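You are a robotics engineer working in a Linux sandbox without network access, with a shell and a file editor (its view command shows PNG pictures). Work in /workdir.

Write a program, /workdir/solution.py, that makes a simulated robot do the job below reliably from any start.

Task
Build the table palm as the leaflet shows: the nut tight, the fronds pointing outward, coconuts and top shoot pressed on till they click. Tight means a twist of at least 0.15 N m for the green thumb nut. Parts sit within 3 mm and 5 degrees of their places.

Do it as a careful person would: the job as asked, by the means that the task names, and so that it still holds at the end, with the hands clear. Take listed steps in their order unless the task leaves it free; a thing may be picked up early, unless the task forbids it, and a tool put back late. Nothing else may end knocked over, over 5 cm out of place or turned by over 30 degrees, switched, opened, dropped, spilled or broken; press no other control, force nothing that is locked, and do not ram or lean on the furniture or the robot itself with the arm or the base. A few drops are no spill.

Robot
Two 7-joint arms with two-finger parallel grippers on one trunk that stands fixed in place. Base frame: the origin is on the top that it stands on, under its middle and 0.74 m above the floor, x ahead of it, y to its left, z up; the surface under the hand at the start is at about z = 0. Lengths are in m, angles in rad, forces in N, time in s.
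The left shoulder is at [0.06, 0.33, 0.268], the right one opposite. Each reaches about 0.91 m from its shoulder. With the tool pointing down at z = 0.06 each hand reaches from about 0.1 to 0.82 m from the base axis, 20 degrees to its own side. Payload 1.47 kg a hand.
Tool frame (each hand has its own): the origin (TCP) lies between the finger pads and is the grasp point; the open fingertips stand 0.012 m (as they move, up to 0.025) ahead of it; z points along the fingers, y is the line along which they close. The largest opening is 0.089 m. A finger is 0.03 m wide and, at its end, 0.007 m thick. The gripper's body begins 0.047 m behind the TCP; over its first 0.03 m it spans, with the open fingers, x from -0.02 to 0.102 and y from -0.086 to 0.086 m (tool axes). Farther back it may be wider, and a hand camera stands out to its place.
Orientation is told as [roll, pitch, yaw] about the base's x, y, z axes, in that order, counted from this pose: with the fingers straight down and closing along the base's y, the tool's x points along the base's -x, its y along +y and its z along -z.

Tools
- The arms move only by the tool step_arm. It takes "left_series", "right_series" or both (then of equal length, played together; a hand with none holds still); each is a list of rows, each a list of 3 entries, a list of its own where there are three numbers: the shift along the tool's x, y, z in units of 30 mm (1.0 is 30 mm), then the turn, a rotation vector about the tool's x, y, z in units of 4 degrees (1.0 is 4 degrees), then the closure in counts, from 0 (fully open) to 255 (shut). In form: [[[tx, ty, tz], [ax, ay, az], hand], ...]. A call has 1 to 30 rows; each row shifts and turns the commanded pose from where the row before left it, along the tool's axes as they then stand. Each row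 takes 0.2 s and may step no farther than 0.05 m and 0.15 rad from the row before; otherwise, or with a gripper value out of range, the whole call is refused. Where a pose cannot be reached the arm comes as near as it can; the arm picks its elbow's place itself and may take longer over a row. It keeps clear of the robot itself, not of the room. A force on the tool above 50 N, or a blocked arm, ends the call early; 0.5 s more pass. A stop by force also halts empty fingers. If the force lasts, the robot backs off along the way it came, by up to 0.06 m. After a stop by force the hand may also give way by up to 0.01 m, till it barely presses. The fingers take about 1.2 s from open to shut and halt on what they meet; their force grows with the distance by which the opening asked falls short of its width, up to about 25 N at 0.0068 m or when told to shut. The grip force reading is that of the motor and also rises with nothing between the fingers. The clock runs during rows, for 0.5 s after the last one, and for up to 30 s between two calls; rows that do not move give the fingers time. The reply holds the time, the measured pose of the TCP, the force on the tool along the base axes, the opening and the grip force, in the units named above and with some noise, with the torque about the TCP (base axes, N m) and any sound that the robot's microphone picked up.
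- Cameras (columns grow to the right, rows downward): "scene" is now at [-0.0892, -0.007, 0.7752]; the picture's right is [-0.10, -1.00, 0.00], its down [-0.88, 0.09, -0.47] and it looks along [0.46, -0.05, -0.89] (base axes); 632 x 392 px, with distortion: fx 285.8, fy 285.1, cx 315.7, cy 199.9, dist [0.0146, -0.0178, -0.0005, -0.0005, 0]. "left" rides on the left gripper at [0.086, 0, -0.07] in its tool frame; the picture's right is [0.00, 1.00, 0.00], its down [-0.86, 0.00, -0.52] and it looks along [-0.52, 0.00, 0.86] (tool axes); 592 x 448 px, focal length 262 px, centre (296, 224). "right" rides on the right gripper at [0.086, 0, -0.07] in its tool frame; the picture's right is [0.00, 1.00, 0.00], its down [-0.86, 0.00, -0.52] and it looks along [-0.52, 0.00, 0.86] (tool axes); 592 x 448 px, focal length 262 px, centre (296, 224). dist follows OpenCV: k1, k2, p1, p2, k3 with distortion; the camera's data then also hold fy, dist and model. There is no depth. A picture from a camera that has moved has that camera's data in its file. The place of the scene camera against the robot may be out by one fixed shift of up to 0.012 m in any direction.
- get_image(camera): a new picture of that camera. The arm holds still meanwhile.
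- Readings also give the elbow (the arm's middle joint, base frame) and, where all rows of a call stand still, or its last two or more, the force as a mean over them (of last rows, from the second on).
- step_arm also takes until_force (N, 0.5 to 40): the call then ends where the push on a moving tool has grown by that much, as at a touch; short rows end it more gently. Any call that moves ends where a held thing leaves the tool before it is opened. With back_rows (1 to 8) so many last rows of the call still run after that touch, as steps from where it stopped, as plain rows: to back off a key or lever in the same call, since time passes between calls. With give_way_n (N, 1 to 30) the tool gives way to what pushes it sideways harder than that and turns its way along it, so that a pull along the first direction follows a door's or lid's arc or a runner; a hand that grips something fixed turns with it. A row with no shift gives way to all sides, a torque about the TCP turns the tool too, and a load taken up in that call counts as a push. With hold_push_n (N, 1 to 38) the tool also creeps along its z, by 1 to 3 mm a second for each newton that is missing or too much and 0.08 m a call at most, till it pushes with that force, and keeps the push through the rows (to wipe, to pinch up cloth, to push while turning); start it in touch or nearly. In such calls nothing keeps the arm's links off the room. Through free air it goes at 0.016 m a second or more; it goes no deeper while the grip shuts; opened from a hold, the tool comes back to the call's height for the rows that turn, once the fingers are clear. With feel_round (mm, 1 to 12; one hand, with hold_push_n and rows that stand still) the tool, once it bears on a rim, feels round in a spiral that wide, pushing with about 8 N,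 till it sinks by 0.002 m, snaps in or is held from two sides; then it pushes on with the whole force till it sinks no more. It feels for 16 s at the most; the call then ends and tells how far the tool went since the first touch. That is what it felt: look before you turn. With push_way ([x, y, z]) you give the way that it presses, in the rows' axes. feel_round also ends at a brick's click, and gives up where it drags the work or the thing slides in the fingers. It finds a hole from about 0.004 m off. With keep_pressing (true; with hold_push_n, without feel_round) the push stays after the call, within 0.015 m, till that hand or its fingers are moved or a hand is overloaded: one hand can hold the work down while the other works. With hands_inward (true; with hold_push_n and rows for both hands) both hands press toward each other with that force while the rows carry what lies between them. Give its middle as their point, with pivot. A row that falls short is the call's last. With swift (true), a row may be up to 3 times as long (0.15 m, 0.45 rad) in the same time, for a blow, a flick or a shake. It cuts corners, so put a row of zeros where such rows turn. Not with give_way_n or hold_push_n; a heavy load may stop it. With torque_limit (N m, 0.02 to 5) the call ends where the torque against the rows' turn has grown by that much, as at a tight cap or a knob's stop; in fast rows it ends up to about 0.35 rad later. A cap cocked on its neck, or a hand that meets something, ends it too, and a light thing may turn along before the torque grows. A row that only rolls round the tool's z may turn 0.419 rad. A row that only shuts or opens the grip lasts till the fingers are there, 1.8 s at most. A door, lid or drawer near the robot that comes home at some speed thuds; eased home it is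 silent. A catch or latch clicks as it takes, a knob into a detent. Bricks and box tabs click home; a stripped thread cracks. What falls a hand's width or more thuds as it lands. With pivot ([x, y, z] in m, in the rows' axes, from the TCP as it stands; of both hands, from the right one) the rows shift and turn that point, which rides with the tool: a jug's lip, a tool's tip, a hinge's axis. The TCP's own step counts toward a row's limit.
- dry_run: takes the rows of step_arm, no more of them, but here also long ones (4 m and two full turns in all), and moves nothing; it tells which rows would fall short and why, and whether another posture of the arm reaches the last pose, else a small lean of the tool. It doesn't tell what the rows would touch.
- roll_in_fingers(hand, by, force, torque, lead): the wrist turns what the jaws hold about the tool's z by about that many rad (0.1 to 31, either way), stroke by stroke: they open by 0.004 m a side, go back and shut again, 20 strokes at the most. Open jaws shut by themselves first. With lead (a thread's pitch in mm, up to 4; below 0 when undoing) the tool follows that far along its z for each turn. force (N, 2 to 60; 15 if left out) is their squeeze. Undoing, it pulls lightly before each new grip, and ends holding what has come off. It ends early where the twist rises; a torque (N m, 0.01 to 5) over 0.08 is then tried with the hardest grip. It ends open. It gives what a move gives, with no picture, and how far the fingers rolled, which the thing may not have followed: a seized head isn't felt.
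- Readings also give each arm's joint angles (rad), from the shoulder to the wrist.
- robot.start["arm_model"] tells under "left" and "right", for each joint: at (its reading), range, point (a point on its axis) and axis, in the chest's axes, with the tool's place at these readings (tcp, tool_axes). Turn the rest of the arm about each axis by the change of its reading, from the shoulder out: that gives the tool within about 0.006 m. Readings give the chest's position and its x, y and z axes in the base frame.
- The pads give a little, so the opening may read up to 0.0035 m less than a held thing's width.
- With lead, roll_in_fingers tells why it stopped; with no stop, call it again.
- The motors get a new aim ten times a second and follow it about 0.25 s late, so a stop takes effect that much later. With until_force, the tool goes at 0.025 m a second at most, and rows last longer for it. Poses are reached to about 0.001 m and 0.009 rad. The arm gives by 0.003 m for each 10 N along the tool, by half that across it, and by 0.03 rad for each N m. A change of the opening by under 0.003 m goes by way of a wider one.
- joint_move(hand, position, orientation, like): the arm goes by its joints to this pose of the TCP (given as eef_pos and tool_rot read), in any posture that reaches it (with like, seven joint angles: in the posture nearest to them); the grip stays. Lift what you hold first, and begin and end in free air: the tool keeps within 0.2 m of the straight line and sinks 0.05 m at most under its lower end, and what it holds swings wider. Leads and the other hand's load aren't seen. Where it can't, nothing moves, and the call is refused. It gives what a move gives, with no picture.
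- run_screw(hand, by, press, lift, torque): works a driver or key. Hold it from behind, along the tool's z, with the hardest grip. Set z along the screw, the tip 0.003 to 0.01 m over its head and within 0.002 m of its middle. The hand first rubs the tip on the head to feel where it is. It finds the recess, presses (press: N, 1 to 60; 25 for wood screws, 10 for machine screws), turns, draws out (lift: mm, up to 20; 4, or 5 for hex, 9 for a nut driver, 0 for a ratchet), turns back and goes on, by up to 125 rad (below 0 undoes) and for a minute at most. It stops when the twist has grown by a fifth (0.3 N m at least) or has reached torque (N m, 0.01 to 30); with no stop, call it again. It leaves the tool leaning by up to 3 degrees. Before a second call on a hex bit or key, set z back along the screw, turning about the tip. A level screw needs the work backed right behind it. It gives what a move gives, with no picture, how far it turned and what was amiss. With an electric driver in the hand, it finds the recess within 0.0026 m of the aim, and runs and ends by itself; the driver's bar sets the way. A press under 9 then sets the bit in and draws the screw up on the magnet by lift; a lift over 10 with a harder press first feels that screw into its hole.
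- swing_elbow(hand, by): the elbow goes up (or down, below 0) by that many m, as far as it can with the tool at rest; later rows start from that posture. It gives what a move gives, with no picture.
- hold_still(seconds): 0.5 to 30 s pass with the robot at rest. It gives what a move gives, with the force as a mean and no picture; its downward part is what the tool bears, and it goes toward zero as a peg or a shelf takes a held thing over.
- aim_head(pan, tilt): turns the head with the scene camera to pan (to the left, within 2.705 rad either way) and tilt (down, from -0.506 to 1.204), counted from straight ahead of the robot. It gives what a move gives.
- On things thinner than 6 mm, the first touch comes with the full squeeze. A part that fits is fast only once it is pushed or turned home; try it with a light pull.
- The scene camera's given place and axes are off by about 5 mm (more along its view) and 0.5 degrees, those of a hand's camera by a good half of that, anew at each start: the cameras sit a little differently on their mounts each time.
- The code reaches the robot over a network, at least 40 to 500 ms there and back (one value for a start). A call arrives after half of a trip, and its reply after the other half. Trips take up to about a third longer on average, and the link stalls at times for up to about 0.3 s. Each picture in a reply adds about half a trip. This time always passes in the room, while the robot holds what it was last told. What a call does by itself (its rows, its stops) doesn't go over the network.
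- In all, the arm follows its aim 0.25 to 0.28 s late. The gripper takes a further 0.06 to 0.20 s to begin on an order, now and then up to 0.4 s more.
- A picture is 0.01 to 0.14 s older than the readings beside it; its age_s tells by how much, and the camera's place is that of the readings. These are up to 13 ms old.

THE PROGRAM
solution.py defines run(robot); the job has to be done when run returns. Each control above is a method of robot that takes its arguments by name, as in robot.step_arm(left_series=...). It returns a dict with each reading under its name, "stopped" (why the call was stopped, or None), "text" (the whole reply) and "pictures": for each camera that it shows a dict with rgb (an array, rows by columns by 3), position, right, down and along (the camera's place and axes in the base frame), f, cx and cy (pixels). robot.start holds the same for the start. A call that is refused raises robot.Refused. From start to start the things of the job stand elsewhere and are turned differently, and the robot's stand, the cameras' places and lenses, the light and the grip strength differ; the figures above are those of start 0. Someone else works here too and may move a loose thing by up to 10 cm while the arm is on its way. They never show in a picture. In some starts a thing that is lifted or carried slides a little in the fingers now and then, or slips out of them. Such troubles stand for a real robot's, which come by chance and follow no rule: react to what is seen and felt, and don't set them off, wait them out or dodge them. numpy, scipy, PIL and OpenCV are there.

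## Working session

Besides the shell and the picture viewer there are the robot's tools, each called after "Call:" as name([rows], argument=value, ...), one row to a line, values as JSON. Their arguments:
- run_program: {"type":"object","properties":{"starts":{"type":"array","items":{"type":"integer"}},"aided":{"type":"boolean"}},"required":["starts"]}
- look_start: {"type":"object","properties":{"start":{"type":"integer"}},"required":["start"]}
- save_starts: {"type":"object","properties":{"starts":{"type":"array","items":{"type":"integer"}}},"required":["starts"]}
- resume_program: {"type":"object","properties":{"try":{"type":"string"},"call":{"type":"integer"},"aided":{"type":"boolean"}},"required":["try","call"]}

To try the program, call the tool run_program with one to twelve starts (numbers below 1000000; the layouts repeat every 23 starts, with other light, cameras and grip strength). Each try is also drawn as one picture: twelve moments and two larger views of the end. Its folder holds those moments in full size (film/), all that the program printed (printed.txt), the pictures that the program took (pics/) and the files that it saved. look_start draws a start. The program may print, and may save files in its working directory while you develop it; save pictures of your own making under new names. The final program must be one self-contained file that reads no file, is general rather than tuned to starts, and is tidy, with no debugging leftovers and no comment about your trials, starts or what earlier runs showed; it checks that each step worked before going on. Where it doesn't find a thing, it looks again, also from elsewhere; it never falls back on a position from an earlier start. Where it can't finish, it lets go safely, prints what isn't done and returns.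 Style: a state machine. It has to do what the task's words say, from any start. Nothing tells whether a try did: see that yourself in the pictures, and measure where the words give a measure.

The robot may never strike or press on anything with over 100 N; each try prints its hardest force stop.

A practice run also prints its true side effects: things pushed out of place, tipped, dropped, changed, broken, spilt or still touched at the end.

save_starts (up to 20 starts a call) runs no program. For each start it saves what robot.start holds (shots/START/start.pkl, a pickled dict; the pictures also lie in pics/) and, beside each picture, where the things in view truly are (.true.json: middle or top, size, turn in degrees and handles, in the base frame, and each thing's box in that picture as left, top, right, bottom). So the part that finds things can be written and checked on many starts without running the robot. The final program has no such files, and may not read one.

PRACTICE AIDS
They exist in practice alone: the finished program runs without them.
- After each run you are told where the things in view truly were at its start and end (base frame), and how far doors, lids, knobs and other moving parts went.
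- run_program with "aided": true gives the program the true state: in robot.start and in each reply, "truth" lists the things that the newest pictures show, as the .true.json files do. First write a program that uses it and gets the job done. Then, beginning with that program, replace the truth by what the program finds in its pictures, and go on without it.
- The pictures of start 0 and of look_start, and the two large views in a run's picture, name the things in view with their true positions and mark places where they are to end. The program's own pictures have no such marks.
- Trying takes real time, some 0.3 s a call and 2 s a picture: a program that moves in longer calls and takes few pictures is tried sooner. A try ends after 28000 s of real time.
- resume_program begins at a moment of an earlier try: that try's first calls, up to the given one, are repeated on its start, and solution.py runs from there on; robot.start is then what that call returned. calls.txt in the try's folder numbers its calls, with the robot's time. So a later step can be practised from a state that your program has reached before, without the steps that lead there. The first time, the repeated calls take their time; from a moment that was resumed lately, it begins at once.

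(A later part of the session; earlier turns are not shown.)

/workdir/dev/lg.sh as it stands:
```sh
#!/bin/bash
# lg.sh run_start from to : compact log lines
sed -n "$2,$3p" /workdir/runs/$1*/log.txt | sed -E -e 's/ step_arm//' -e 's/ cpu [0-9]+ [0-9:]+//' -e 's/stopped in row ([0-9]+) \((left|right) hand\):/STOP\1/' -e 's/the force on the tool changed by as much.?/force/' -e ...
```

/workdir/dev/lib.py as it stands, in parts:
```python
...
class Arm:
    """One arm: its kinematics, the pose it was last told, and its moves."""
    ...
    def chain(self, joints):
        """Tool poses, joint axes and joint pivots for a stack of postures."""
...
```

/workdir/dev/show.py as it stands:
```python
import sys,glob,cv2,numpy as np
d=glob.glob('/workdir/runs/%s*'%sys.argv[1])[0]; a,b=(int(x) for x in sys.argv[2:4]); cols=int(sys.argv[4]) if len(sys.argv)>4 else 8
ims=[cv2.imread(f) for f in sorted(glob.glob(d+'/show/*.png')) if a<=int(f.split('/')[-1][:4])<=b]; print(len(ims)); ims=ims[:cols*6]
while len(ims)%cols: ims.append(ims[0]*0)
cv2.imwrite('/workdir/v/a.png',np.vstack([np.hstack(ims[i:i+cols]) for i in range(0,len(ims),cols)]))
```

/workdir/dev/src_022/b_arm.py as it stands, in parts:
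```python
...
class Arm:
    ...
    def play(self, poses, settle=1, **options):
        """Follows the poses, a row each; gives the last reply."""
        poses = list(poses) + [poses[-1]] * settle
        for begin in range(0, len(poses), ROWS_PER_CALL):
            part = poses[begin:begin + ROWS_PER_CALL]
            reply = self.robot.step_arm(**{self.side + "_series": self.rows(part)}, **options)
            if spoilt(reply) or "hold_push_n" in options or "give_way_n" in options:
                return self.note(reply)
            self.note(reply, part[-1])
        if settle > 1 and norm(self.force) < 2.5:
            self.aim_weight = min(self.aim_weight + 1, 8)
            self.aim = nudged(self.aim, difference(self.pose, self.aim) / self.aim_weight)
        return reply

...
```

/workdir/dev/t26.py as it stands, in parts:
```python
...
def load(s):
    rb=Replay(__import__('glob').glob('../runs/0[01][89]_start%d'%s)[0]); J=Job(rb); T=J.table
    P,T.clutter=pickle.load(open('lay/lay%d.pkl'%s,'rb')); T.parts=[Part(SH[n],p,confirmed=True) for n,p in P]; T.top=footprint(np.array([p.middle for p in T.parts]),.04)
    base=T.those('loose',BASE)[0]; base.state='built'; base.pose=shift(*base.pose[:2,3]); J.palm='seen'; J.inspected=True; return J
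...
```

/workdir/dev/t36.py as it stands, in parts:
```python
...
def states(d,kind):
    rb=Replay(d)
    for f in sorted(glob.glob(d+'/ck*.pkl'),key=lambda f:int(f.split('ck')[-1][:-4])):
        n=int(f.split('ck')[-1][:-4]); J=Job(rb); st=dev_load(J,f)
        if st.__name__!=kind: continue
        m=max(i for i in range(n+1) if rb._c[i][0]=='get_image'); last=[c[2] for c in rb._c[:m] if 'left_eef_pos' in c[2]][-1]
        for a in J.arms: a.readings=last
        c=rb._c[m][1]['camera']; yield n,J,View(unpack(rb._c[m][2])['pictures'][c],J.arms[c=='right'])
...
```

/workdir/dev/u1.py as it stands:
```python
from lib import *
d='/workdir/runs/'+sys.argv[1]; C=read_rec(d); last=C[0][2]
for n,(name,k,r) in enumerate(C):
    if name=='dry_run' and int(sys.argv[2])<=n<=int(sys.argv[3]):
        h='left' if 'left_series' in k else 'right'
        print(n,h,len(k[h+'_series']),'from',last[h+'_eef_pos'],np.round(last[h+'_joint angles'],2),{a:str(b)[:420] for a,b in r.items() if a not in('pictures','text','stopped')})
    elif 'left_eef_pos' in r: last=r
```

View /workdir/v/a.png

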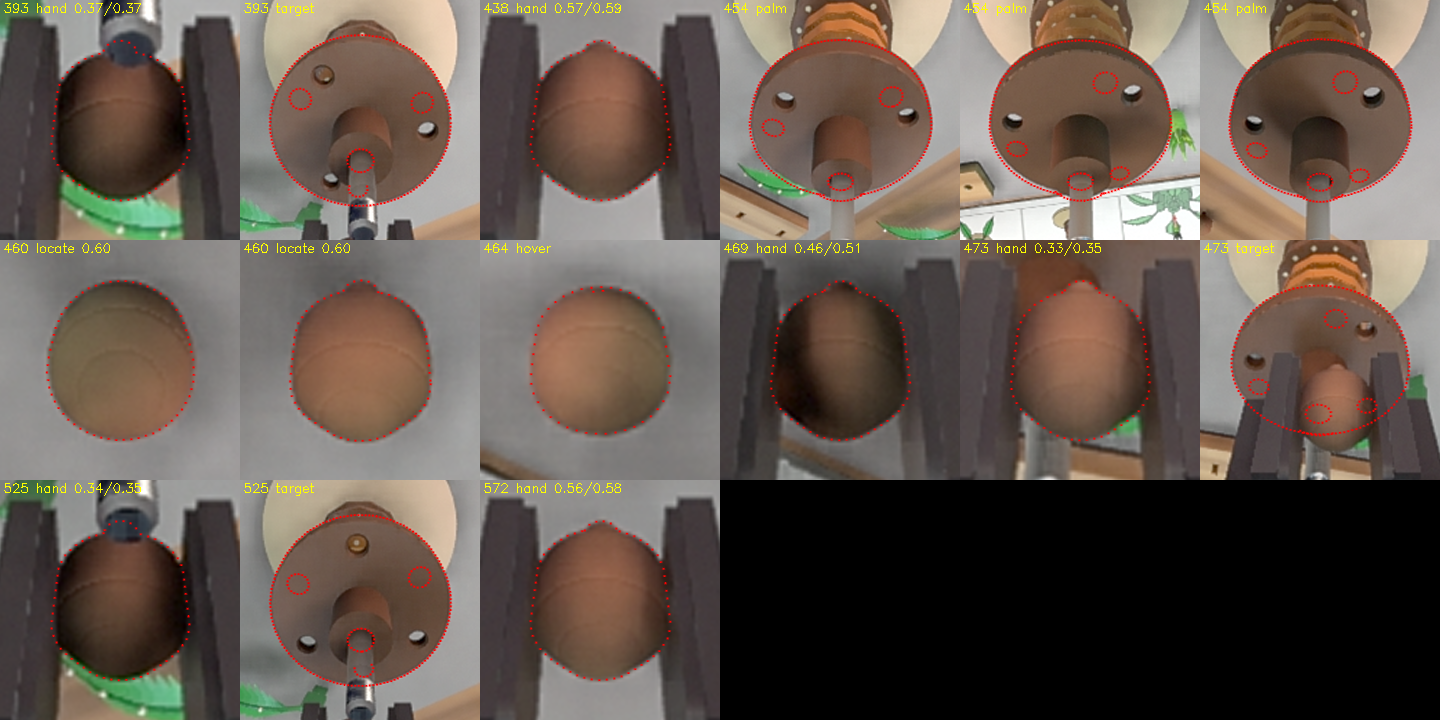

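```bash
cd /workdir/dev; ./lg.sh 022_start133 776 794 330; python3 u1.py 022_start133 569 585 | cut -c1-330
```

```text
== proceed coconut call 569
step put down:l 3.6 a0/0 open 34 at [ 222. -248. 0.] tool [-70. 0. 0.] out None
== put_down coconut call 569
 #571 912.2 l n17 [0.2221 -0.2475 0.0557] F[0.3 -0.3 0.0] M[0.02 -0.02 -0.05] g0.0204/27 
in hand 0.56/0.58/0.46 [-0. -0.1 -0.1 -0. -0.7 0.1]
 #573 914.3 {uf: 3} l n6 [0.2225 -0.2481 0.04] F[-0.1 0.5 0.4] M[0.02 0.01 0.03] g0.0204/27 
 #574 915.5 {uf: 3} l n3 [0.2215 -0.2484 0.0365] F[0.1 -0.2 -0.3] M[-0.01 -0.02 -0.04] g0.0204/27 
 #575 916.9 {uf: 2} l n6 [0.2211 -0.2487 0.0345] F[0.2 -0.6 0.4] M[0.0 0.03 -0.02] g0.0204/27 STOP4 force
 #576 918.4 l n1 [0.2211 -0.2487 0.0345] F[0.7 -0.1 -0.9] M[-0.02 -0.02 -0.02] g0.0273/0 
 #577 919.6 l n3 [0.2209 -0.2489 0.0465] F[0.9 0.1 -0.7] M[-0.06 0.01 -0.01] g0.0273/0 
 #578 920.6 l n5 [0.221 -0.2481 0.0604] F[0.2 0.7 -0.2] M[0.01 0.04 -0.03] g0.0273/0 ['left hand out of reach approached as far as the arm can: row 2 (row 2: the arm would meet the other arm; short by 0.005 m and 0.0 rad)']
== choose coconut call 578
== locate_palm coconut call 578
 #585 922.0 l n13 [0.2211 -0.2481 0.0601] F[-1.0 1.2 -0.5] M[0.01 0.01 -0.01] g0.0273/0 ['left hand out of reach approached as far as the arm can: row 1 (row 1: the arm would meet the other arm; short by 0.027 m and 0.0 rad)']
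!! TROUBLE Setback("the hand can't rise")
== recover coconut call 585
== choose coconut call 585
== locate_palm coconut call 585
 #592 923.4 l n13 [0.2211 -0.2481 0.0601] F[0.3 -0.1 -0.2] M[-0.04 -0.04 -0.01] g0.0273/0 ['left hand out of reach approached as far as the arm can: row 1 (row 1: the arm would meet the other arm; short by 0.029 m and 0.0 rad)']
570 left 15 from [0.295, -0.0178, 0.1905] [ 0.19 -0.17  0.76  2.28  0.14  0.98  0.34] {'every row is in reach': ''}
579 left 13 from [0.221, -0.2481, 0.0604] [ 0.75  0.76  0.69  1.63 -0.56  0.95  0.41] {'left hand would fall short': 'row 1 (row 1: the arm would meet the other arm; short by 0.008 m and 0.0 rad; another posture of the arm reaches the last pose)'}
580 left 20 from [0.221, -0.2481, 0.0604] [ 0.75  0.76  0.69  1.63 -0.56  0.95  0.41] {'left hand would fall short': 'row 1 (row 1: the arm would meet the other arm; short by 0.008 m and 0.0 rad; another posture of the arm reaches the last pose)'}
581 left 21 from [0.221, -0.2481, 0.0604] [ 0.75  0.76  0.69  1.63 -0.56  0.95  0.41] {'left hand would fall short': 'row 1 (row 1: the arm would meet the other arm; short by 0.008 m and 0.0 rad; another posture of the arm reaches the last pose)'}
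582 left 14 from [0.221, -0.2481, 0.0604] [ 0.75  0.76  0.69  1.63 -0.56  0.95  0.41] {'left hand would fall short': 'row 1 (row 1: the arm would meet the other arm; short by 0.008 m and 0.0 rad; another posture of the arm reaches the last pose)'}
583 left 18 from [0.221, -0.2481, 0.0604] [ 0.75  0.76  0.69  1.63 -0.56  0.95  0.41] {'left hand would fall short': 'row 1 (row 1: the arm would meet the other arm; short by 0.008 m and 0.0 rad; another posture of the arm reaches the last pose)'}
584 left 25 from [0.221, -0.2481, 0.0604] [ 0.75  0.76  0.69  1.63 -0.56  0.95  0.41] {'left hand would fall short': 'row 1 (row 1: the arm would meet the other arm; short by 0.008 m and 0.0 rad; another posture of the arm reaches the last pose)'}
```

```bash
cd /workdir/dev; grep -n -B4 -A3 TROUBLE ../runs/022_start123/log.txt | sed -E -e 's/ step_arm//' -e 's/ cpu [0-9]+ [0-9:]+//' -e 's/, / /g' -e 's/  +/ /g' -e 's/(\.[0-9]{3})[0-9]+/\1/g' | cut -c1-260 | head -70
```

```text
344-== proceed collar call 281
345-step mount:r 0.0 a-12/7 open 36 at [270. -80. 120.] tool [ 45. -12. -0.] out None
346-== bring collar call 281
347- #283 455.6 r n20 [0.306 -0.414 0.079] F[0.1 -0.2 0.2] M[0.0 0.03 -0.01] g0.000/21 stopped in row 1 (right hand): the held thing left the tool; the comma 
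348:!! TROUBLE Setback('stopped on the way')
349-== recover collar call 283
350- #284 456.6 r n2 [0.305 -0.414 0.078] F[-0.9 0.0 -0.1] M[0.0 0.02 0.02] g0.000/21 
351- #285 457.9 r n1 [0.305 -0.414 0.078] F[0.4 0.0 0.7] M[0.0 -0.03 -0.02] g0.028/0 
--
765-step take:r 1.2 a32/-10 > mount:r 0.6 a32/-10 open 20 at [-35. 117. -0.] tool [ 5. 20. -0.] out [ 0. -0.000 0.04 ]
766- #611 974.4 r n1 [0.042 0.099 0.085] F[0.9 0.0 -0.2] M[0.01 0.02 0.0] g0.019/0 
767- #613 977.7 r n13 [0.268 0.032 0.402] F[0.2 -0.6 0.8] M[0.02 0.01 0.01] g0.019/0 
768- #614 981.4 joint_move {'hand': 'right' 'position': [0.270 0.033 0.400] 'orientation': [0.0 0.0 2.508] 'like': [1.047 -0.169 0.0 1.730 1.785e-05 1.580 1.680]} r n0 [0.270 0.033 0.400] F[0.8 0.0 0.3] M[0.01 0.0 0.02] g0.019/0 
769:!! TROUBLE Setback('no way there')
770-== recover frond call 615
771-== choose frond call 615
772-== locate frond call 615
--
879-== proceed frond call 699
880-step mount:l 0.8 a-32/10 open 20 at [301. -83. 152.] tool [174. -32. 0.] out None
881-== bring frond call 699
882- #701 1109.4 l n19 [0.160 0.141 0.101] F[0.9 0.0 0.0] M[0.01 -0.02 -0.07] g0.000/23 stopped in row 1 (left hand): the held thing left the tool; the comman 
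883:!! TROUBLE Setback('stopped on the way')
884-== recover frond call 701
885- #702 1110.3 l n2 [0.160 0.142 0.101] F[0.4 0.6 -0.7] M[0.01 0.02 0.01] g0.000/23 
886- #703 1111.5 l n1 [0.160 0.142 0.101] F[0.0 0.4 -0.1] M[-0.02 0.01 -0.01] g0.012/0 
--
908-step take:l 6.7 d0/0 > hand over:r 3.3 a32/-10 > mount:r 0.9 a32/-10 open 22 at [ 83. 114. 3.] tool [135. -8. 25.] out [-0.011 -0.012 0.036]
909- #730 1155.6 l n1 [-0.019 0.166 0.06] F[0.3 0.1 -0.1] M[0.0 -0.01 0.0] g0.022/0 
910- #731 1158.9 l n13 [-0.017 0.166 0.400] F[0.1 -0.3 0.1] M[-0.01 0.04 -0.02] g0.022/0 
911- #732 1165.0 joint_move {'hand': 'left' 'position': [0.270 -0.033 0.399] 'orientation': [0.0 0.0 -0.259] 'like': [1.047 -0.169 0.0 1.730 -3.550e-05 1.580 -2.353]} l n0 [0.270 -0.033 0.400] F[1.3 0.4 0.3] M[-0.03 -0.02 -0.03] g0.022/0 
912:!! TROUBLE Setback('no way there')
913-== recover frond call 732
914-== choose frond call 732
915-== locate frond call 732
--
1046-== proceed frond call 834
1047-step mount:l 1.7 a-32/10 open 20 at [289. -54. 152.] tool [-126. -32. -0.] out None
1048-== bring frond call 834
1049- #835 1325.0 l n12 [-0.027 0.118 0.399] F[-0.4 0.2 -0.4] M[-0.01 0.0 -0.02] g0.006/27 
1050:!! TROUBLE Refused('it found no way there; nothing moved')
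1051-== recover frond call 835
1052- #836 1326.1 l n2 [-0.027 0.118 0.399] F[0.3 0.8 0.0] M[0.0 0.0 0.0] g0.006/28 
1053-== proceed frond call 836
1054-step mount:l 4.8 a-32/10 open 20 at [289. -54. 152.] tool [-126. -32. -0.] out None
1055-== bring frond call 836
1056:!! TROUBLE Refused('it found no way there; nothing moved')
1057-== recover frond call 836
1058- #837 1327.2 l n2 [-0.027 0.118 0.399] F[-0.8 0.1 -0.8] M[0.0 0.0 0.0] g0.006/28 
1059-== proceed frond call 837
1060-step put down:l 1.2 a-32/10 open 20 at [ 261. -355. 1.] tool [ 40. -20. -0.] out None
1061-== put_down frond call 837
1062:!! TROUBLE Refused('it found no way there; nothing moved')
1063-== recover frond call 837
1064- #838 1328.3 l n2 [-0.027 0.118 0.399] F[-0.2 -0.4 -0.2] M[-0.01 -0.02 0.01] g0.006/27 
1065-== proceed frond call 838
1066-step put down:l 1.2 a-32/10 open 20 at [ 261. -355. 1.] tool [ 40. -20. -0.] out None
1067-== put_down frond call 838
1068:!! TROUBLE Refused('it found no way there; nothing moved')
1069-== recover frond call 838
1070- #839 1329.4 l n2 [-0.027 0.118 0.399] F[-0.8 0.8 0.5] M[-0.02 -0.01 -0.02] g0.006/27 
1071-== proceed frond call 839
1072-step put down:l 1.2 a-32/10 open 20 at [ 261. -355. 1.] tool [ 40. -20. -0.] out None
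1073-== put_down frond call 839
1074:!! TROUBLE Refused('it found no way there; nothing moved')
1075-== recover frond call 839
1076- #840 1330.5 l n2 [-0.027 0.118 0.399] F[0.5 -0.1 0.4] M[0.03 0.04 0.0] g0.006/27 
1077-== proceed frond call 840
1078-step put down:l 1.2 a-32/10 open 20 at [ 261. -355. 1.] tool [ 40. -20. -0.] out None
1079-== put_down frond call 840
```

```bash
cd /workdir/dev; grep -nE '^(== |step|palm|sighting|locate|found|sought|!!|gap|hover)' ../runs/022_start137/log.txt | sed 's/ cpu.*//' | awk -F: '$1>880' | cut -c1-150 | grep -vE '== (plan|take|proceed|bring|enter|seat|check|choose)' | head -90
```

```text
892:sighting frond 0.40 [ 0.4 -0.2  0.1  0.2 -0.8  0.5]
894:== locate frond  call 715
897:locate 0.41 survey 0.51
900:step take:l 3.5 a-32/10 > mount:l 2.5 a-32/10 open 20 at [386. 194.   3.] tool [-91. -32.   1.] out [ 0.0008 -0.      0.04  ]
903:hover 0.42
909:gap 6.3 of 5.8 [ 1.   0.1  0.8  1.5 -4.9 -0.2]
913:step mount:l 2.5 a-32/10 open 20 at [318. -62. 152.] tool [ 89. -32.   0.] out None
935:sighting frond 0.38 [ 1.6  0.3 -0.1  0.3  0.4  0.5]
937:== survey frond  call 744
961:== survey frond  call 803
983:== survey frond  call 859
1006:== survey frond  call 916
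1028:== survey frond  call 972
1049:found frond 0.13 [ 521. -175.   26.] tilt 3
1051:== locate frond  call 1028
1056:locate 0.15 survey 0.13
1058:== survey frond  call 1036
1083:== survey frond  call 1096
1105:== survey frond  call 1152
1127:== survey frond  call 1208
1150:== survey frond  call 1265
1172:== survey frond  call 1321
1194:== survey frond  call 1377
1217:== survey frond  call 1434
1239:== survey frond  call 1490
1261:== survey frond  call 1546
1284:== survey frond  call 1603
1306:== survey frond  call 1659
1328:== survey frond  call 1715
1351:== survey frond  call 1772
1373:== survey frond  call 1828
1395:== survey frond  call 1884
1418:== survey frond  call 1941
1440:== survey frond  call 1997
1462:== survey frond  call 2053
1485:== finish frond  call 2110
```

View /workdir/runs/022_start137/film.png

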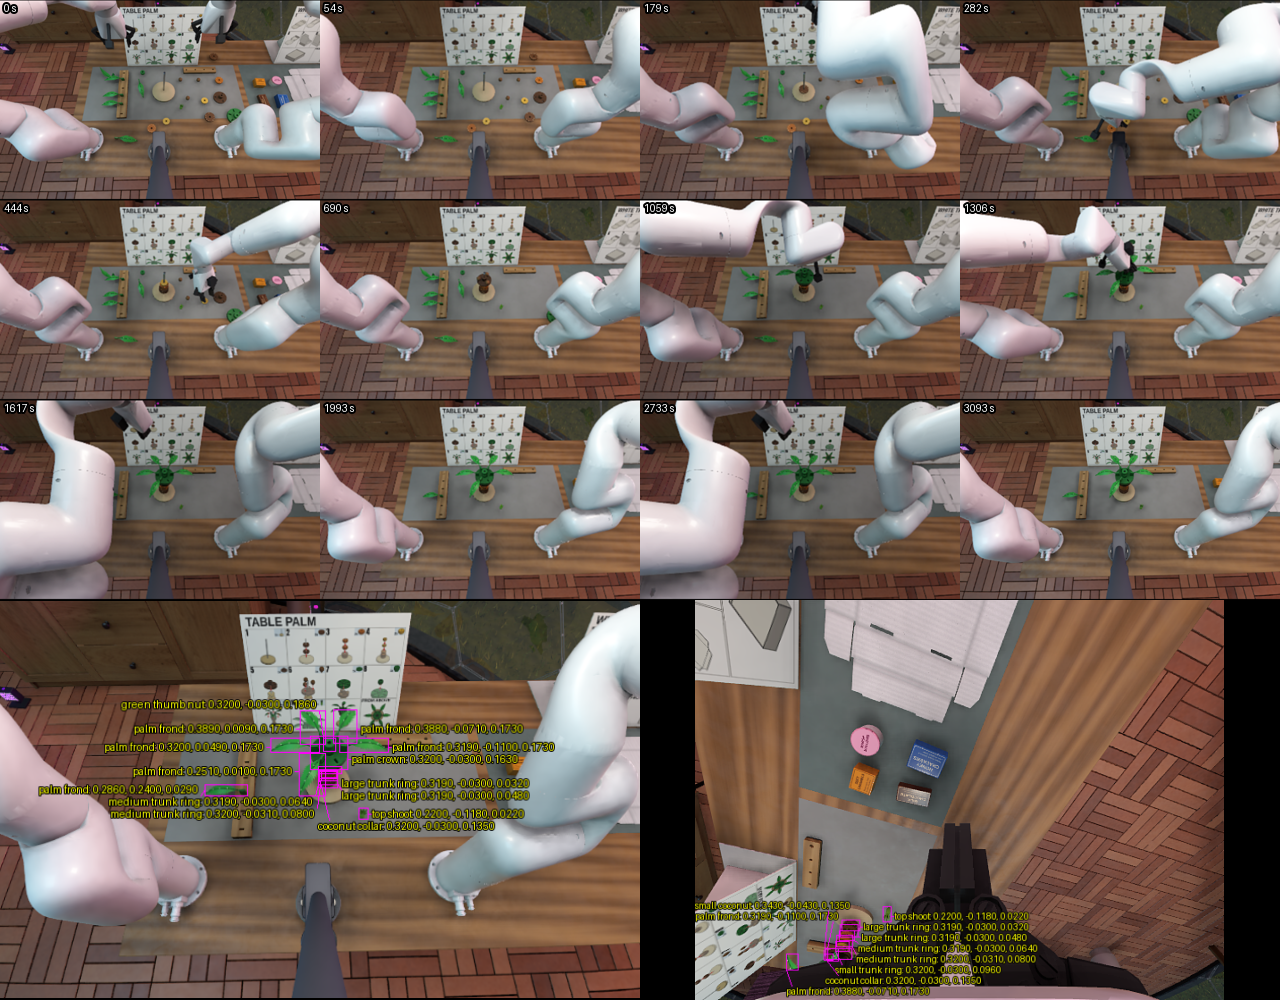

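```bash
cd /workdir/dev; grep -nE '^(found|locate|!!|gap|step take|== seek)' ../runs/022_start137/log.txt | sed 's/ cpu.*//' | cut -c1-150 | awk -F: '$1<70 || $1>640' ; cat > u2.py <<'E'
from t36 import *
d='/workdir/runs/'+sys.argv[1]
for n,J,v in states(d,'choose'):
    if n>=int(sys.argv[2]):
        for p in J.table.parts:
            if p.state!='built': print(p.shape.name,p.state,round(p.score,2),p.confirmed,(p.middle*1000).round(), len(p.failures))
        break
E
python3 u2.py 022_start137 744
```

```text
25:found small ring 1.13 [ 256. -246.    8.] tilt 0
26:found small ring 1.11 [146. -39.   8.] tilt 0
27:found medium ring 1.04 [ 383. -345.    8.] tilt 0
28:found medium ring 1.02 [111.  34.   8.] tilt 0
29:found large ring 0.91 [ 165. -261.   10.] tilt 0
30:found collar 0.86 [ 278. -335.   15.] tilt 0
31:found nut 0.79 [444.  86.  10.] tilt 0
32:found crown 0.75 [ 167. -393.   13.] tilt 0
33:found coconut 0.7 [ 272. -157.   14.] tilt 0
34:found coconut 0.7 [ 389. -127.   14.] tilt 0
35:found coconut 0.69 [ 385. -228.   14.] tilt 0
36:found large ring 0.69 [ 554. -344.    8.] tilt 0
37:found frond 0.63 [337.  92.  18.] tilt 13
38:found frond 0.59 [ 61. 152.  17.] tilt 12
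39:found frond 0.53 [443. 289.  22.] tilt 157
40:found frond 0.51 [390. 238.  25.] tilt 3
41:found base 0.48 [320. -32.  96.] tilt 0
42:found frond 0.48 [289. 237.  24.] tilt 1
43:found top shoot 0.44 [ 220. -120.   22.] tilt 0
44:found frond 0.43 [238. 236.  27.] tilt 2
57:locate 0.73 survey 0.69
60:step take:r 1.4 a-37/6 > mount:r 0.7 a-37/6 open 64 at [ 555. -344.   -0.] tool [ -7. -37.   0.] out [0.   0.   0.04]
69:gap 48.0 of 50.2 [-0.2 -0.1  0.7  1.8  2.  -1. ]
658:locate 0.75 survey 0.63
661:step take:l 1.4 a-32/10 > mount:l 1.0 a-32/10 open 20 at [387. 106.   1.] tool [ 14. -20.   0.] out [-0.      0.0001  0.04  ]
670:gap 6.0 of 5.8 [-0.5 -0.   1.   3.8 -4.7  7.7]
698:locate 0.37 survey 0.51
701:step take:r 4.2 b-10/0 > mount:r 1.0 b-10/0 open 16 at [386. 199.  -0.] tool [ 90. -10.  -1.] out [0.0004 0.     0.04  ]
712:locate 0.38 survey 0.51
715:step take:l 4.1 b0/0 > mount:l 1.2 b0/0 open 23 at [385. 196.   1.] tool [89.  0. -1.] out [ 0.0009 -0.      0.04  ]
726:!! TROUBLE Setback('the grip failed')
732:locate 0.56 survey 0.43
735:step take:l 1.7 a-32/10 > mount:l 1.1 a-32/10 open 20 at [241. 190.   6.] tool [-88. -30.   1.] out [0.0005 0.     0.04  ]
744:gap 6.1 of 5.8 [ 0.7 -0.4 -0.1  3.   5.6  1.8]
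777:locate 0.56 survey 0.53
780:step take:l 7.1 c-180/-9 > hand over:r 4.6 a32/-10 > mount:r 1.0 a32/-10 open 13 at [420. 246.  40.] tool [ 54.   5. -22.] out [ 0.0124 -0.0086  0
792:gap 6.0 of 5.8 [-0.2 -0.2 -0.7  5.8 -2.   3. ]
811:gap 6.0 of 5.8 [-0.3 -0.3 -0.5 -0.1 -1.5 -1.7]
845:locate 0.28 survey 0.48
853:locate 0.51 survey 0.59
856:step take:l 6.0 b-10/0 > mount:l 2.2 b-10/0 open 23 at [ 67. 204.   2.] tool [-97. -22.  -0.] out [-0.0002  0.      0.04  ]
867:gap 10.4 of 9.2 [-0.   0.  -0.7  6.9  5.5  6.6]
897:locate 0.41 survey 0.51
900:step take:l 3.5 a-32/10 > mount:l 2.5 a-32/10 open 20 at [386. 194.   3.] tool [-91. -32.   1.] out [ 0.0008 -0.      0.04  ]
909:gap 6.3 of 5.8 [ 1.   0.1  0.8  1.5 -4.9 -0.2]
1049:found frond 0.13 [ 521. -175.   26.] tilt 3
1056:locate 0.15 survey 0.13
frond stranger 0.48 False [289. 237.  24.] 0
top shoot loose 0.44 False [ 220. -120.   22.] 0
```

```bash
cd /workdir/dev; grep -nE '^(== |step|palm|sighting|locate|found|sought|!!|gap|hover)' ../runs/022_start134/log.txt | sed 's/ cpu.*//' | awk -F: '$1>500' | cut -c1-150 | head -24; python3 u2.py 022_start134 420
```

```text
505:gap 26.8 of 28.0 [-0.2 -0.6 -0.4  2.3 -2.8 -0.7]
508:== proceed crown  call 399
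509:step mount:l 0.3 a-34/9 open 42 at [320. 470. 150.] tool [ 30. -34.  -0.] out None
510:== bring crown  call 399
516:== enter crown  call 404
521:== seat crown  call 405
529:== check crown  call 410
530:sighting crown 0.71 [ 0.4  0.7 -0.3  0.2 -0.5  1.1]
531:== choose crown  call 411
532:== locate nut  call 411
536:locate 0.77 survey 0.78
537:== plan nut  call 418
538:!! TROUBLE Setback('no way to take the nut')
539:== recover nut  call 418
540:== choose nut  call 418
541:== locate nut  call 418
547:locate 0.76 survey 0.78
548:== plan nut  call 428
549:!! TROUBLE Setback('no way to take the nut')
550:== recover nut  call 428
551:== choose nut  call 428
552:== locate nut  call 428
556:locate 0.78 survey 0.78
557:== plan nut  call 435
nut loose 0.78 True [214. 472.  10.] 0
frond loose 0.76 False [274. 807.  15.] 0
frond loose 0.71 False [384. 838.  15.] 0
frond loose 0.69 False [330. 604.  15.] 0
frond loose 0.67 False [438. 502.  15.] 0
frond loose 0.62 False [554. 771.  15.] 0
frond loose 0.6 False [ 24. 650.  16.] 0
top shoot loose 0.38 False [175. 284.  22.] 0
```

View /workdir/runs/022_start134/film.png

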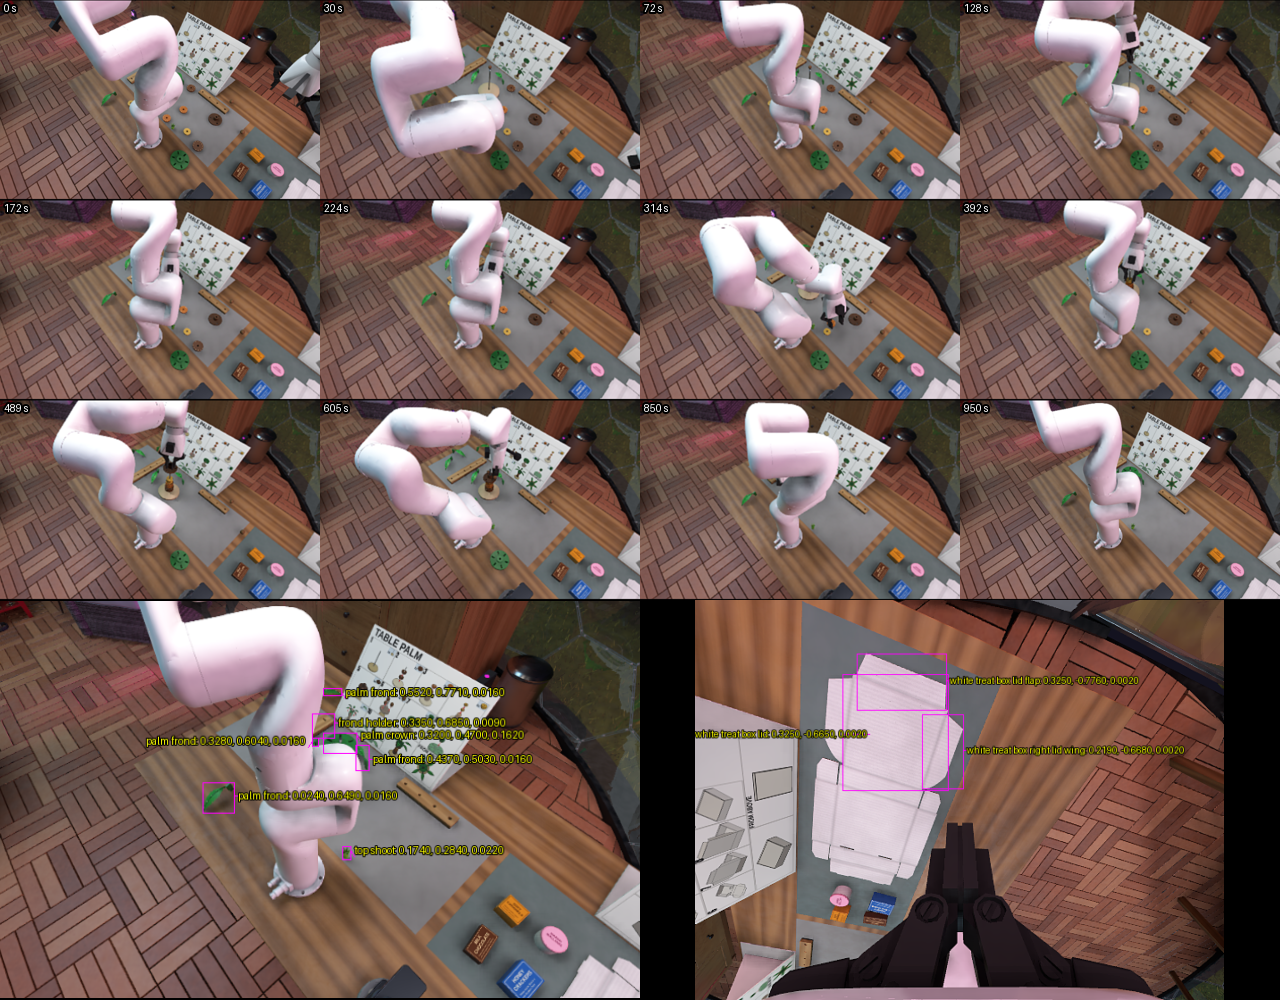

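```bash
cd /workdir/dev; ./lg.sh 022_start137 696 728 170 | grep -v '^ #.*n[0-9]* \[.*g0.0[0-9]*/0 $'; grep -n "== locate frond" ../runs/022_start137/log.txt | head; python3 show.py 022_start137 560 725 8
```

```text
locate 0.37 survey 0.51
== plan frond call 558
== take frond call 558
step take:r 4.2 b-10/0 > mount:r 1.0 b-10/0 open 16 at [386. 199. -0.] tool [ 90. -10. -1.] out [0.0004 0. 0.04 ]
 #561 985.9 joint_move {'hand': 'left' 'position': [0.21688818839502974 0.7623228377602385 0.39956759946157017] 'orientation': [0.0 0.0 -1.919862177193762] 'like': [-1.22
 #563 990.5 joint_move {'hand': 'right' 'position': [0.2802551982709646 0.02780819153867022 0.4009132185962088] 'orientation': [0.0 0.0 -1.5677187190655923] 'like': [1.02
hover 0.13
== locate frond call 567
locate 0.38 survey 0.51
== plan frond call 573
== take frond call 573
step take:l 4.1 b0/0 > mount:l 1.2 b0/0 open 23 at [385. 196. 1.] tool [89. 0. -1.] out [ 0.0009 -0. 0.04 ]
 #576 1013.3 joint_move {'hand': 'right' 'position': [0.21778543652255658 -0.7622301023243736 0.400709188869085] 'orientation': [0.0 0.0 1.9198621771937623] 'like': [-1.2
 #578 1017.5 joint_move {'hand': 'left' 'position': [0.4480993058536165 0.17057639417838927 0.39956759946157017] 'orientation': [0.0 0.0 -1.5859607015275508] 'like': [0.3
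hover 0.35
 refit [-0.1 -0.1 -0.2 0.3 -0.1 -0.3]
 #583 1025.4 {uf: 5} l n3 [0.3863 0.1957 0.0435] F[0.0 -0.5 0.8] M[0.03 -0.04 -0.01] g0.0226/0 STOP3 force
!! TROUBLE Setback('the grip failed')
== recover frond call 584
== choose frond call 584
652:== locate frond  call 521 cpu 56 15:21:11
695:== locate frond  call 552 cpu 61 15:22:03
709:== locate frond  call 567 cpu 62 15:22:25
729:== locate frond  call 584 cpu 67 15:22:50
771:== locate frond  call 612 cpu 72 15:23:40
842:== locate frond  call 671 cpu 77 15:25:24
847:== locate frond  call 677 cpu 79 15:25:35
894:== locate frond  call 715 cpu 82 15:26:33
1051:== locate frond  call 1028 cpu 120 15:34:17
34
```

View /workdir/v/a.png

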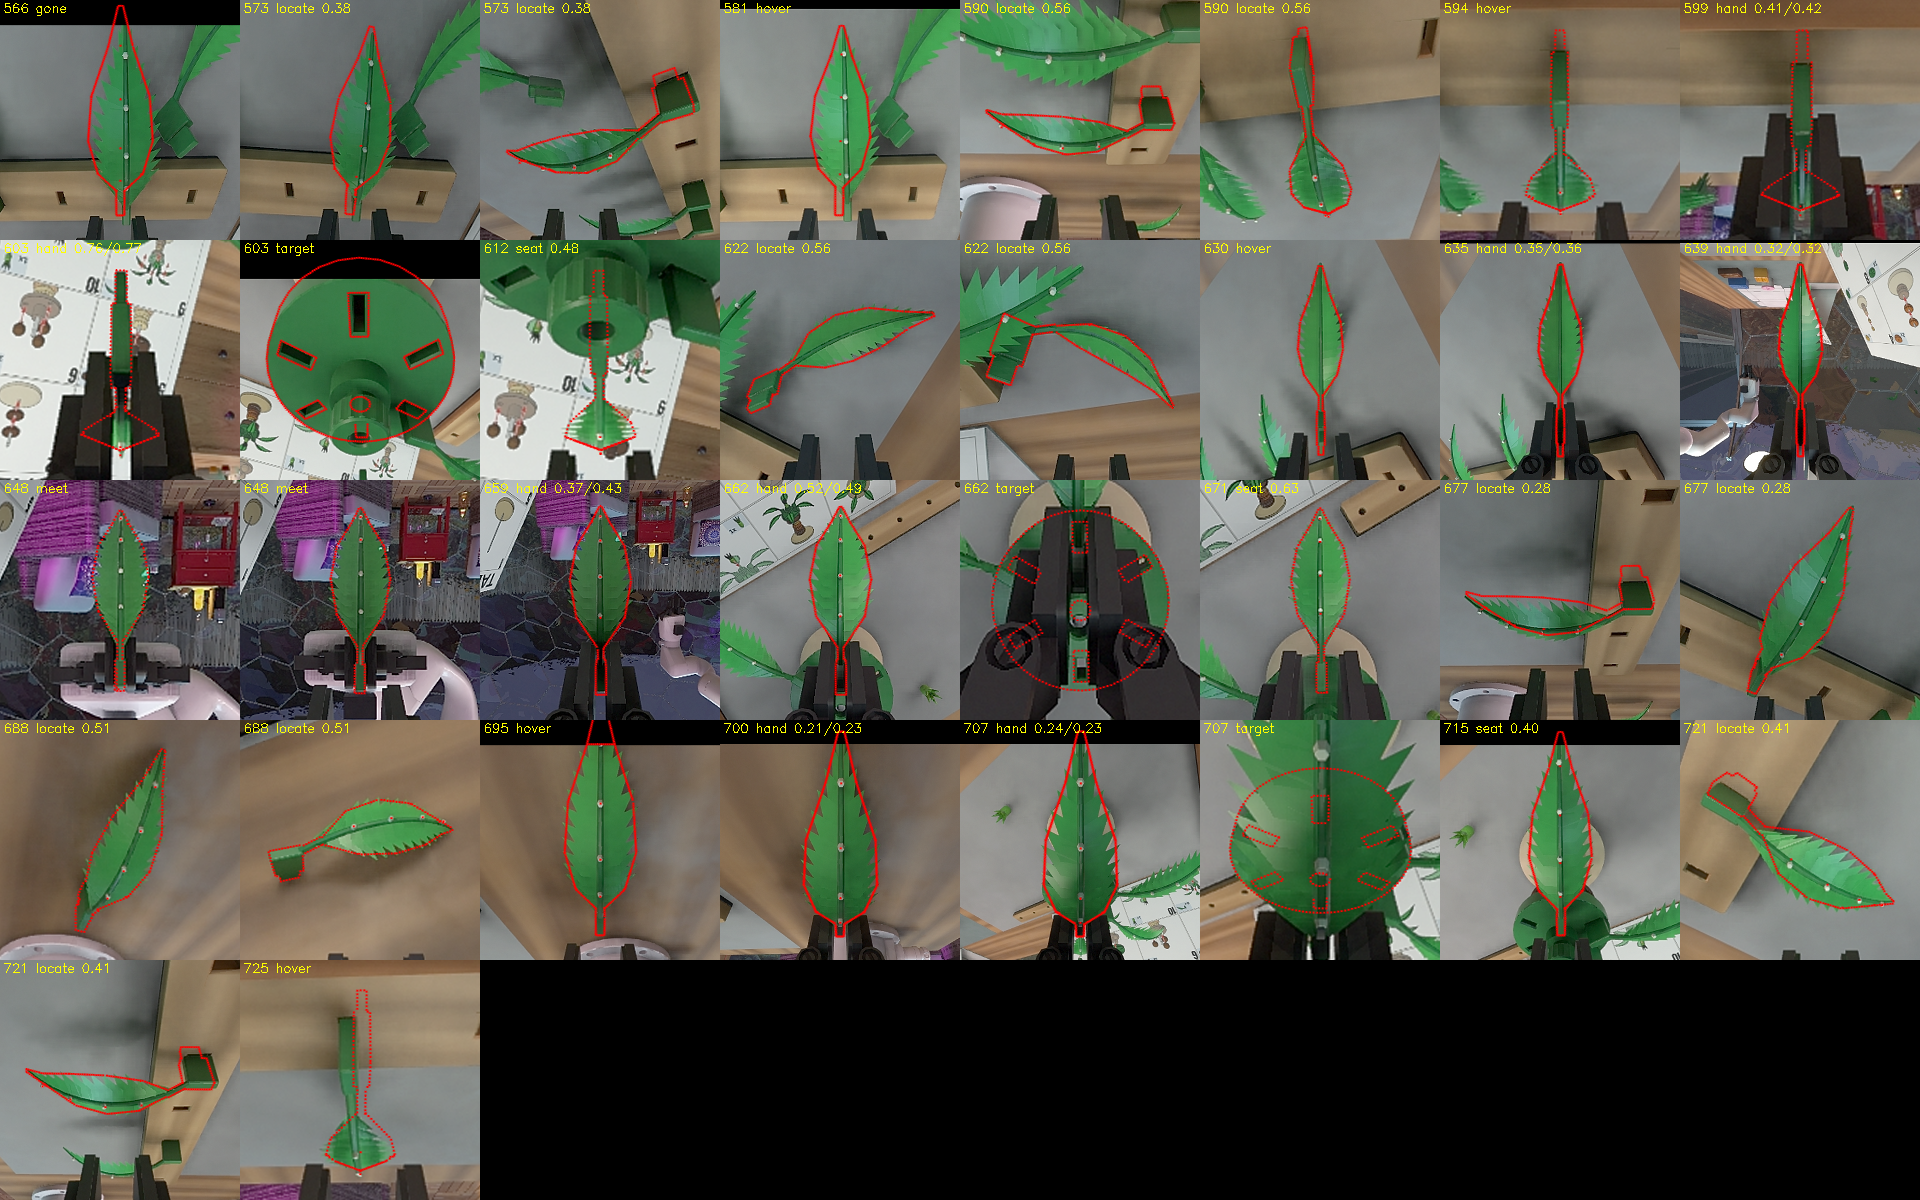

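```bash
cd /workdir/dev; cat src/g_terrain.py | sed -n 75,145p; cat exp.py | head -30; python3 - <<'E'
import pickle,numpy as np
np.set_printoptions(precision=4,suppress=True)
s=pickle.load(open('/workdir/shots/0/start.pkl','rb'))
from lib import *
class R: start=s
for h in('left','right'):
    a=Arm(R,h); T,ax,pv=a.chain(np.array([[0,0,0,np.pi/2,0,np.pi/2,0]])); print(h,T[0,:3,3]-a.shoulder); print(np.c_[ax[0],pv[0]-a.shoulder, s['arm_model'][h]['range']])
E
```

```text
    distance, nearest = ndimage.distance_transform_edt(tall == 0, return_indices=True)
    nearby = np.minimum(tall[tuple(nearest)] + 1.7 * CELL * np.float32(distance), tall.max())
    for patch in np.nonzero(sizes > 150)[0]:
        outline = footprint(MAP_CORNER + (np.argwhere((patches == patch) & (tall > 0)) + 0.5) * CELL)
        tall = np.where(outline & (tall == 0), nearby, tall)
    for _ in range(20):
        slope = np.maximum(slope, widened(slope, 2 * CELL) - 3.5 * CELL)
    ground = ndimage.uniform_filter(np.float32(~unseen & (heights < 0.011)), 5) > 0.4
    return np.where(unseen & (widened(np.uint8(ground), 5 * CELL) == 0), np.maximum(slope, tall), tall)


def low_things(heights, unseen, hidden):
    """Things that lie low. The scans show them too wide, so they are trimmed, except toward what is hidden."""
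    heights = np.where(unseen, -widened(-widened(heights, 4 * CELL), 4 * CELL), heights)
    heights = np.where(hidden, 0.06, cv2.medianBlur(np.minimum(heights, 0.06), 5))
    heights = -widened(-heights, 2 * CELL)
    patches, _ = ndimage.label((heights > 0.009) & ~hidden)
    return heights * (patches > 0) * (np.bincount(patches.ravel())[patches] > 25)


class Relief:
    """Heights over the table, for keeping clear of things."""

    def __init__(self, heights, columns):
        self.heights, self.columns, self.cache = heights, columns, {}

    def clearance(self, points, margin, with_columns=True):
        """How far the lowest of each set of points stays above whatever lies within `margin` of it."""
        key = margin, with_columns
        if key not in self.cache:
            self.cache[key] = widened(np.maximum(self.heights, self.columns * with_columns), margin)
        return (points[..., 2] - self.cache[key][cells(points)]).min(-1)

    def hand_clearance(self, poses, gap):
        fingers, body = hand_points(round(gap, 3))
        return np.minimum(self.clearance(carry(poses, fingers), CELL),
                          self.clearance(carry(poses, body), 2 * CELL) - 0.005)

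    def arm_clearance(self, arm, joints):
        poses, _, pivots = arm.chain(joints)
        share = np.linspace(0, 1, 8)[:, None, None]
        links = [(pivots[:, 3], pivots[:, 5]), (pivots[:, 5], poses[:, :3, 3] - 0.26 * poses[:, :3, 2])]
        points = np.concatenate([start + share * (end - start) for start, end in links]).swapaxes(0, 1)
        return self.clearance(points, 0.056, with_columns=False) - 0.056

    def open_sight(self, eyes, target, radius):
        """Whether nothing stands between each eye and a thing of this radius."""
        way = eyes - target
        steps = np.arange(radius + 0.012, 0.3, CELL)[:, None, None]
        points = target + np.minimum(steps, norm(way)[:, None]) * unit(way)
        return self.clearance(points.swapaxes(0, 1), 2 * CELL) > 0


def skin(solids, spacing):
    """Points on and in convex solids, at most about `spacing` apart."""
    points = []
    for solid in solids:
        for corners in solid[ConvexHull(solid).simplices]:
            count = int(np.ceil(norm(corners - np.roll(corners, 1, 0)).max() / spacing))
            shares = np.array([(a, b, count - a - b) for a in range(count + 1) for b in range(count + 1 - a)]) / count
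            points.append(shares @ corners)
    points = np.vstack(solids + points)
    return points[np.unique(np.rint(points / spacing), axis=0, return_index=True)[1]]


@lru_cache(maxsize=None)
def hand_points(gap):
    solids = hand_solids(gap)
    return (np.vstack([solids[0], solids[2], skin([solids[0], solids[2]], 0.006)]),
            skin([solids[1], solids[3], *solids[4:]], 0.016))


def run(robot):
    robot = Recorder(robot); J = Job(robot); J.wake(); a = J.arms[0]
    play_together({arm: arm.arc(parking_pose(arm)) for arm in J.arms})
    def jm(pose, like=None):
        like = a.postures(pose[None])[0][0] if like is None else np.array(like); t = a.readings['time']; t0 = time.time()
        try:
            r = robot.joint_move(hand=a.side, position=pose[:3, 3].tolist(), orientation=Rotation.from_matrix(pose[:3, :3] @ DOWNWARD).as_euler('xyz').tolist(), like=like.tolist())
        except robot.Refused as e:
            print('refused', e); return
        q0 = a.joints; a.note(r); mid = a.chain(q0 + np.linspace(0, 1, 9)[:, None] * (a.joints - q0))[0][:, :3, 3]
        print('jm %.1fs real %.1f' % (r['time'] - t, time.time() - t0), q0.round(2), '->', a.joints.round(2), 'like', like.round(2), (difference(a.pose, pose) * 1000).round(1), 'minz %.3f' % mid[:, 2].min(), r['stopped'], extra(r))
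    jm(parking_pose(a)); jm(a.from_polar(.4, -40 * DEG, .4, 2.0)); jm(parking_pose(a)); jm(a.from_polar(.4, -70 * DEG, .4)); jm(a.from_polar(.4, 0, .4))
    a.glide(shift(z=.01) @ a.aim, settle=2); print((difference(a.pose, a.aim) * 1000).round(1))
    p = a.from_polar(.4, 0, .4); q = a.postures(p[None])[0][0]
    jm(p, [q[0], q[1], 0, q[3], 3.0, -1.3, 3.0]); jm(p); jm(p, [2.8, -q[1], -2.8, q[3], 0, q[5], 0]); jm(p)
    p = a.from_polar(.58, 0, .36); jm(p); jm(p, [1.4, .6, -1.4, 1.3, .5, 1.5, 0])
    for by in (.2, .2):
        t = a.readings['time']; r = robot.swing_elbow(hand='left', by=by); a.note(r); print('swing', r['time'] - t, a.joints.round(2), (difference(a.pose, p) * 1000).round(1), extra(r))
left [ 0.4709 -0.      0.1238]
[[ 0.      0.     -1.      0.      0.      0.     -3.0543  3.0543]
 [-0.      1.      0.      0.      0.      0.     -2.0246  2.0595]
 [ 0.0001  0.     -1.     -0.0001 -0.      0.293  -3.0543  3.0543]
 [ 0.      1.     -0.      0.0525 -0.0001  0.293  -0.0524  3.1591]
 [-1.     -0.      0.      0.395   0.      0.3706 -3.0543  3.0543]
 [-0.      1.     -0.      0.395   0.      0.3706 -1.6581  3.1067]
 [-0.      0.0001  1.      0.4709 -0.      0.2736 -3.0543  3.0543]]
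right [0.4711 0.0001 0.1237]
[[ 0.      0.      1.      0.      0.      0.     -3.0543  3.0543]
 [ 0.      1.      0.     -0.      0.      0.     -2.0246  2.0595]
 [ 0.     -0.      1.      0.      0.      0.2931 -3.0543  3.0543]
 [-0.      1.      0.      0.0526  0.      0.2931 -0.0524  3.1591]
 [ 1.      0.     -0.      0.3951  0.      0.3705 -3.0543  3.0543]
 [ 0.      1.      0.0001  0.3951  0.      0.3705 -1.6581  3.1067]
 [-0.0001  0.0001 -1.      0.4711  0.0001  0.2735 -3.0543  3.0543]]
```

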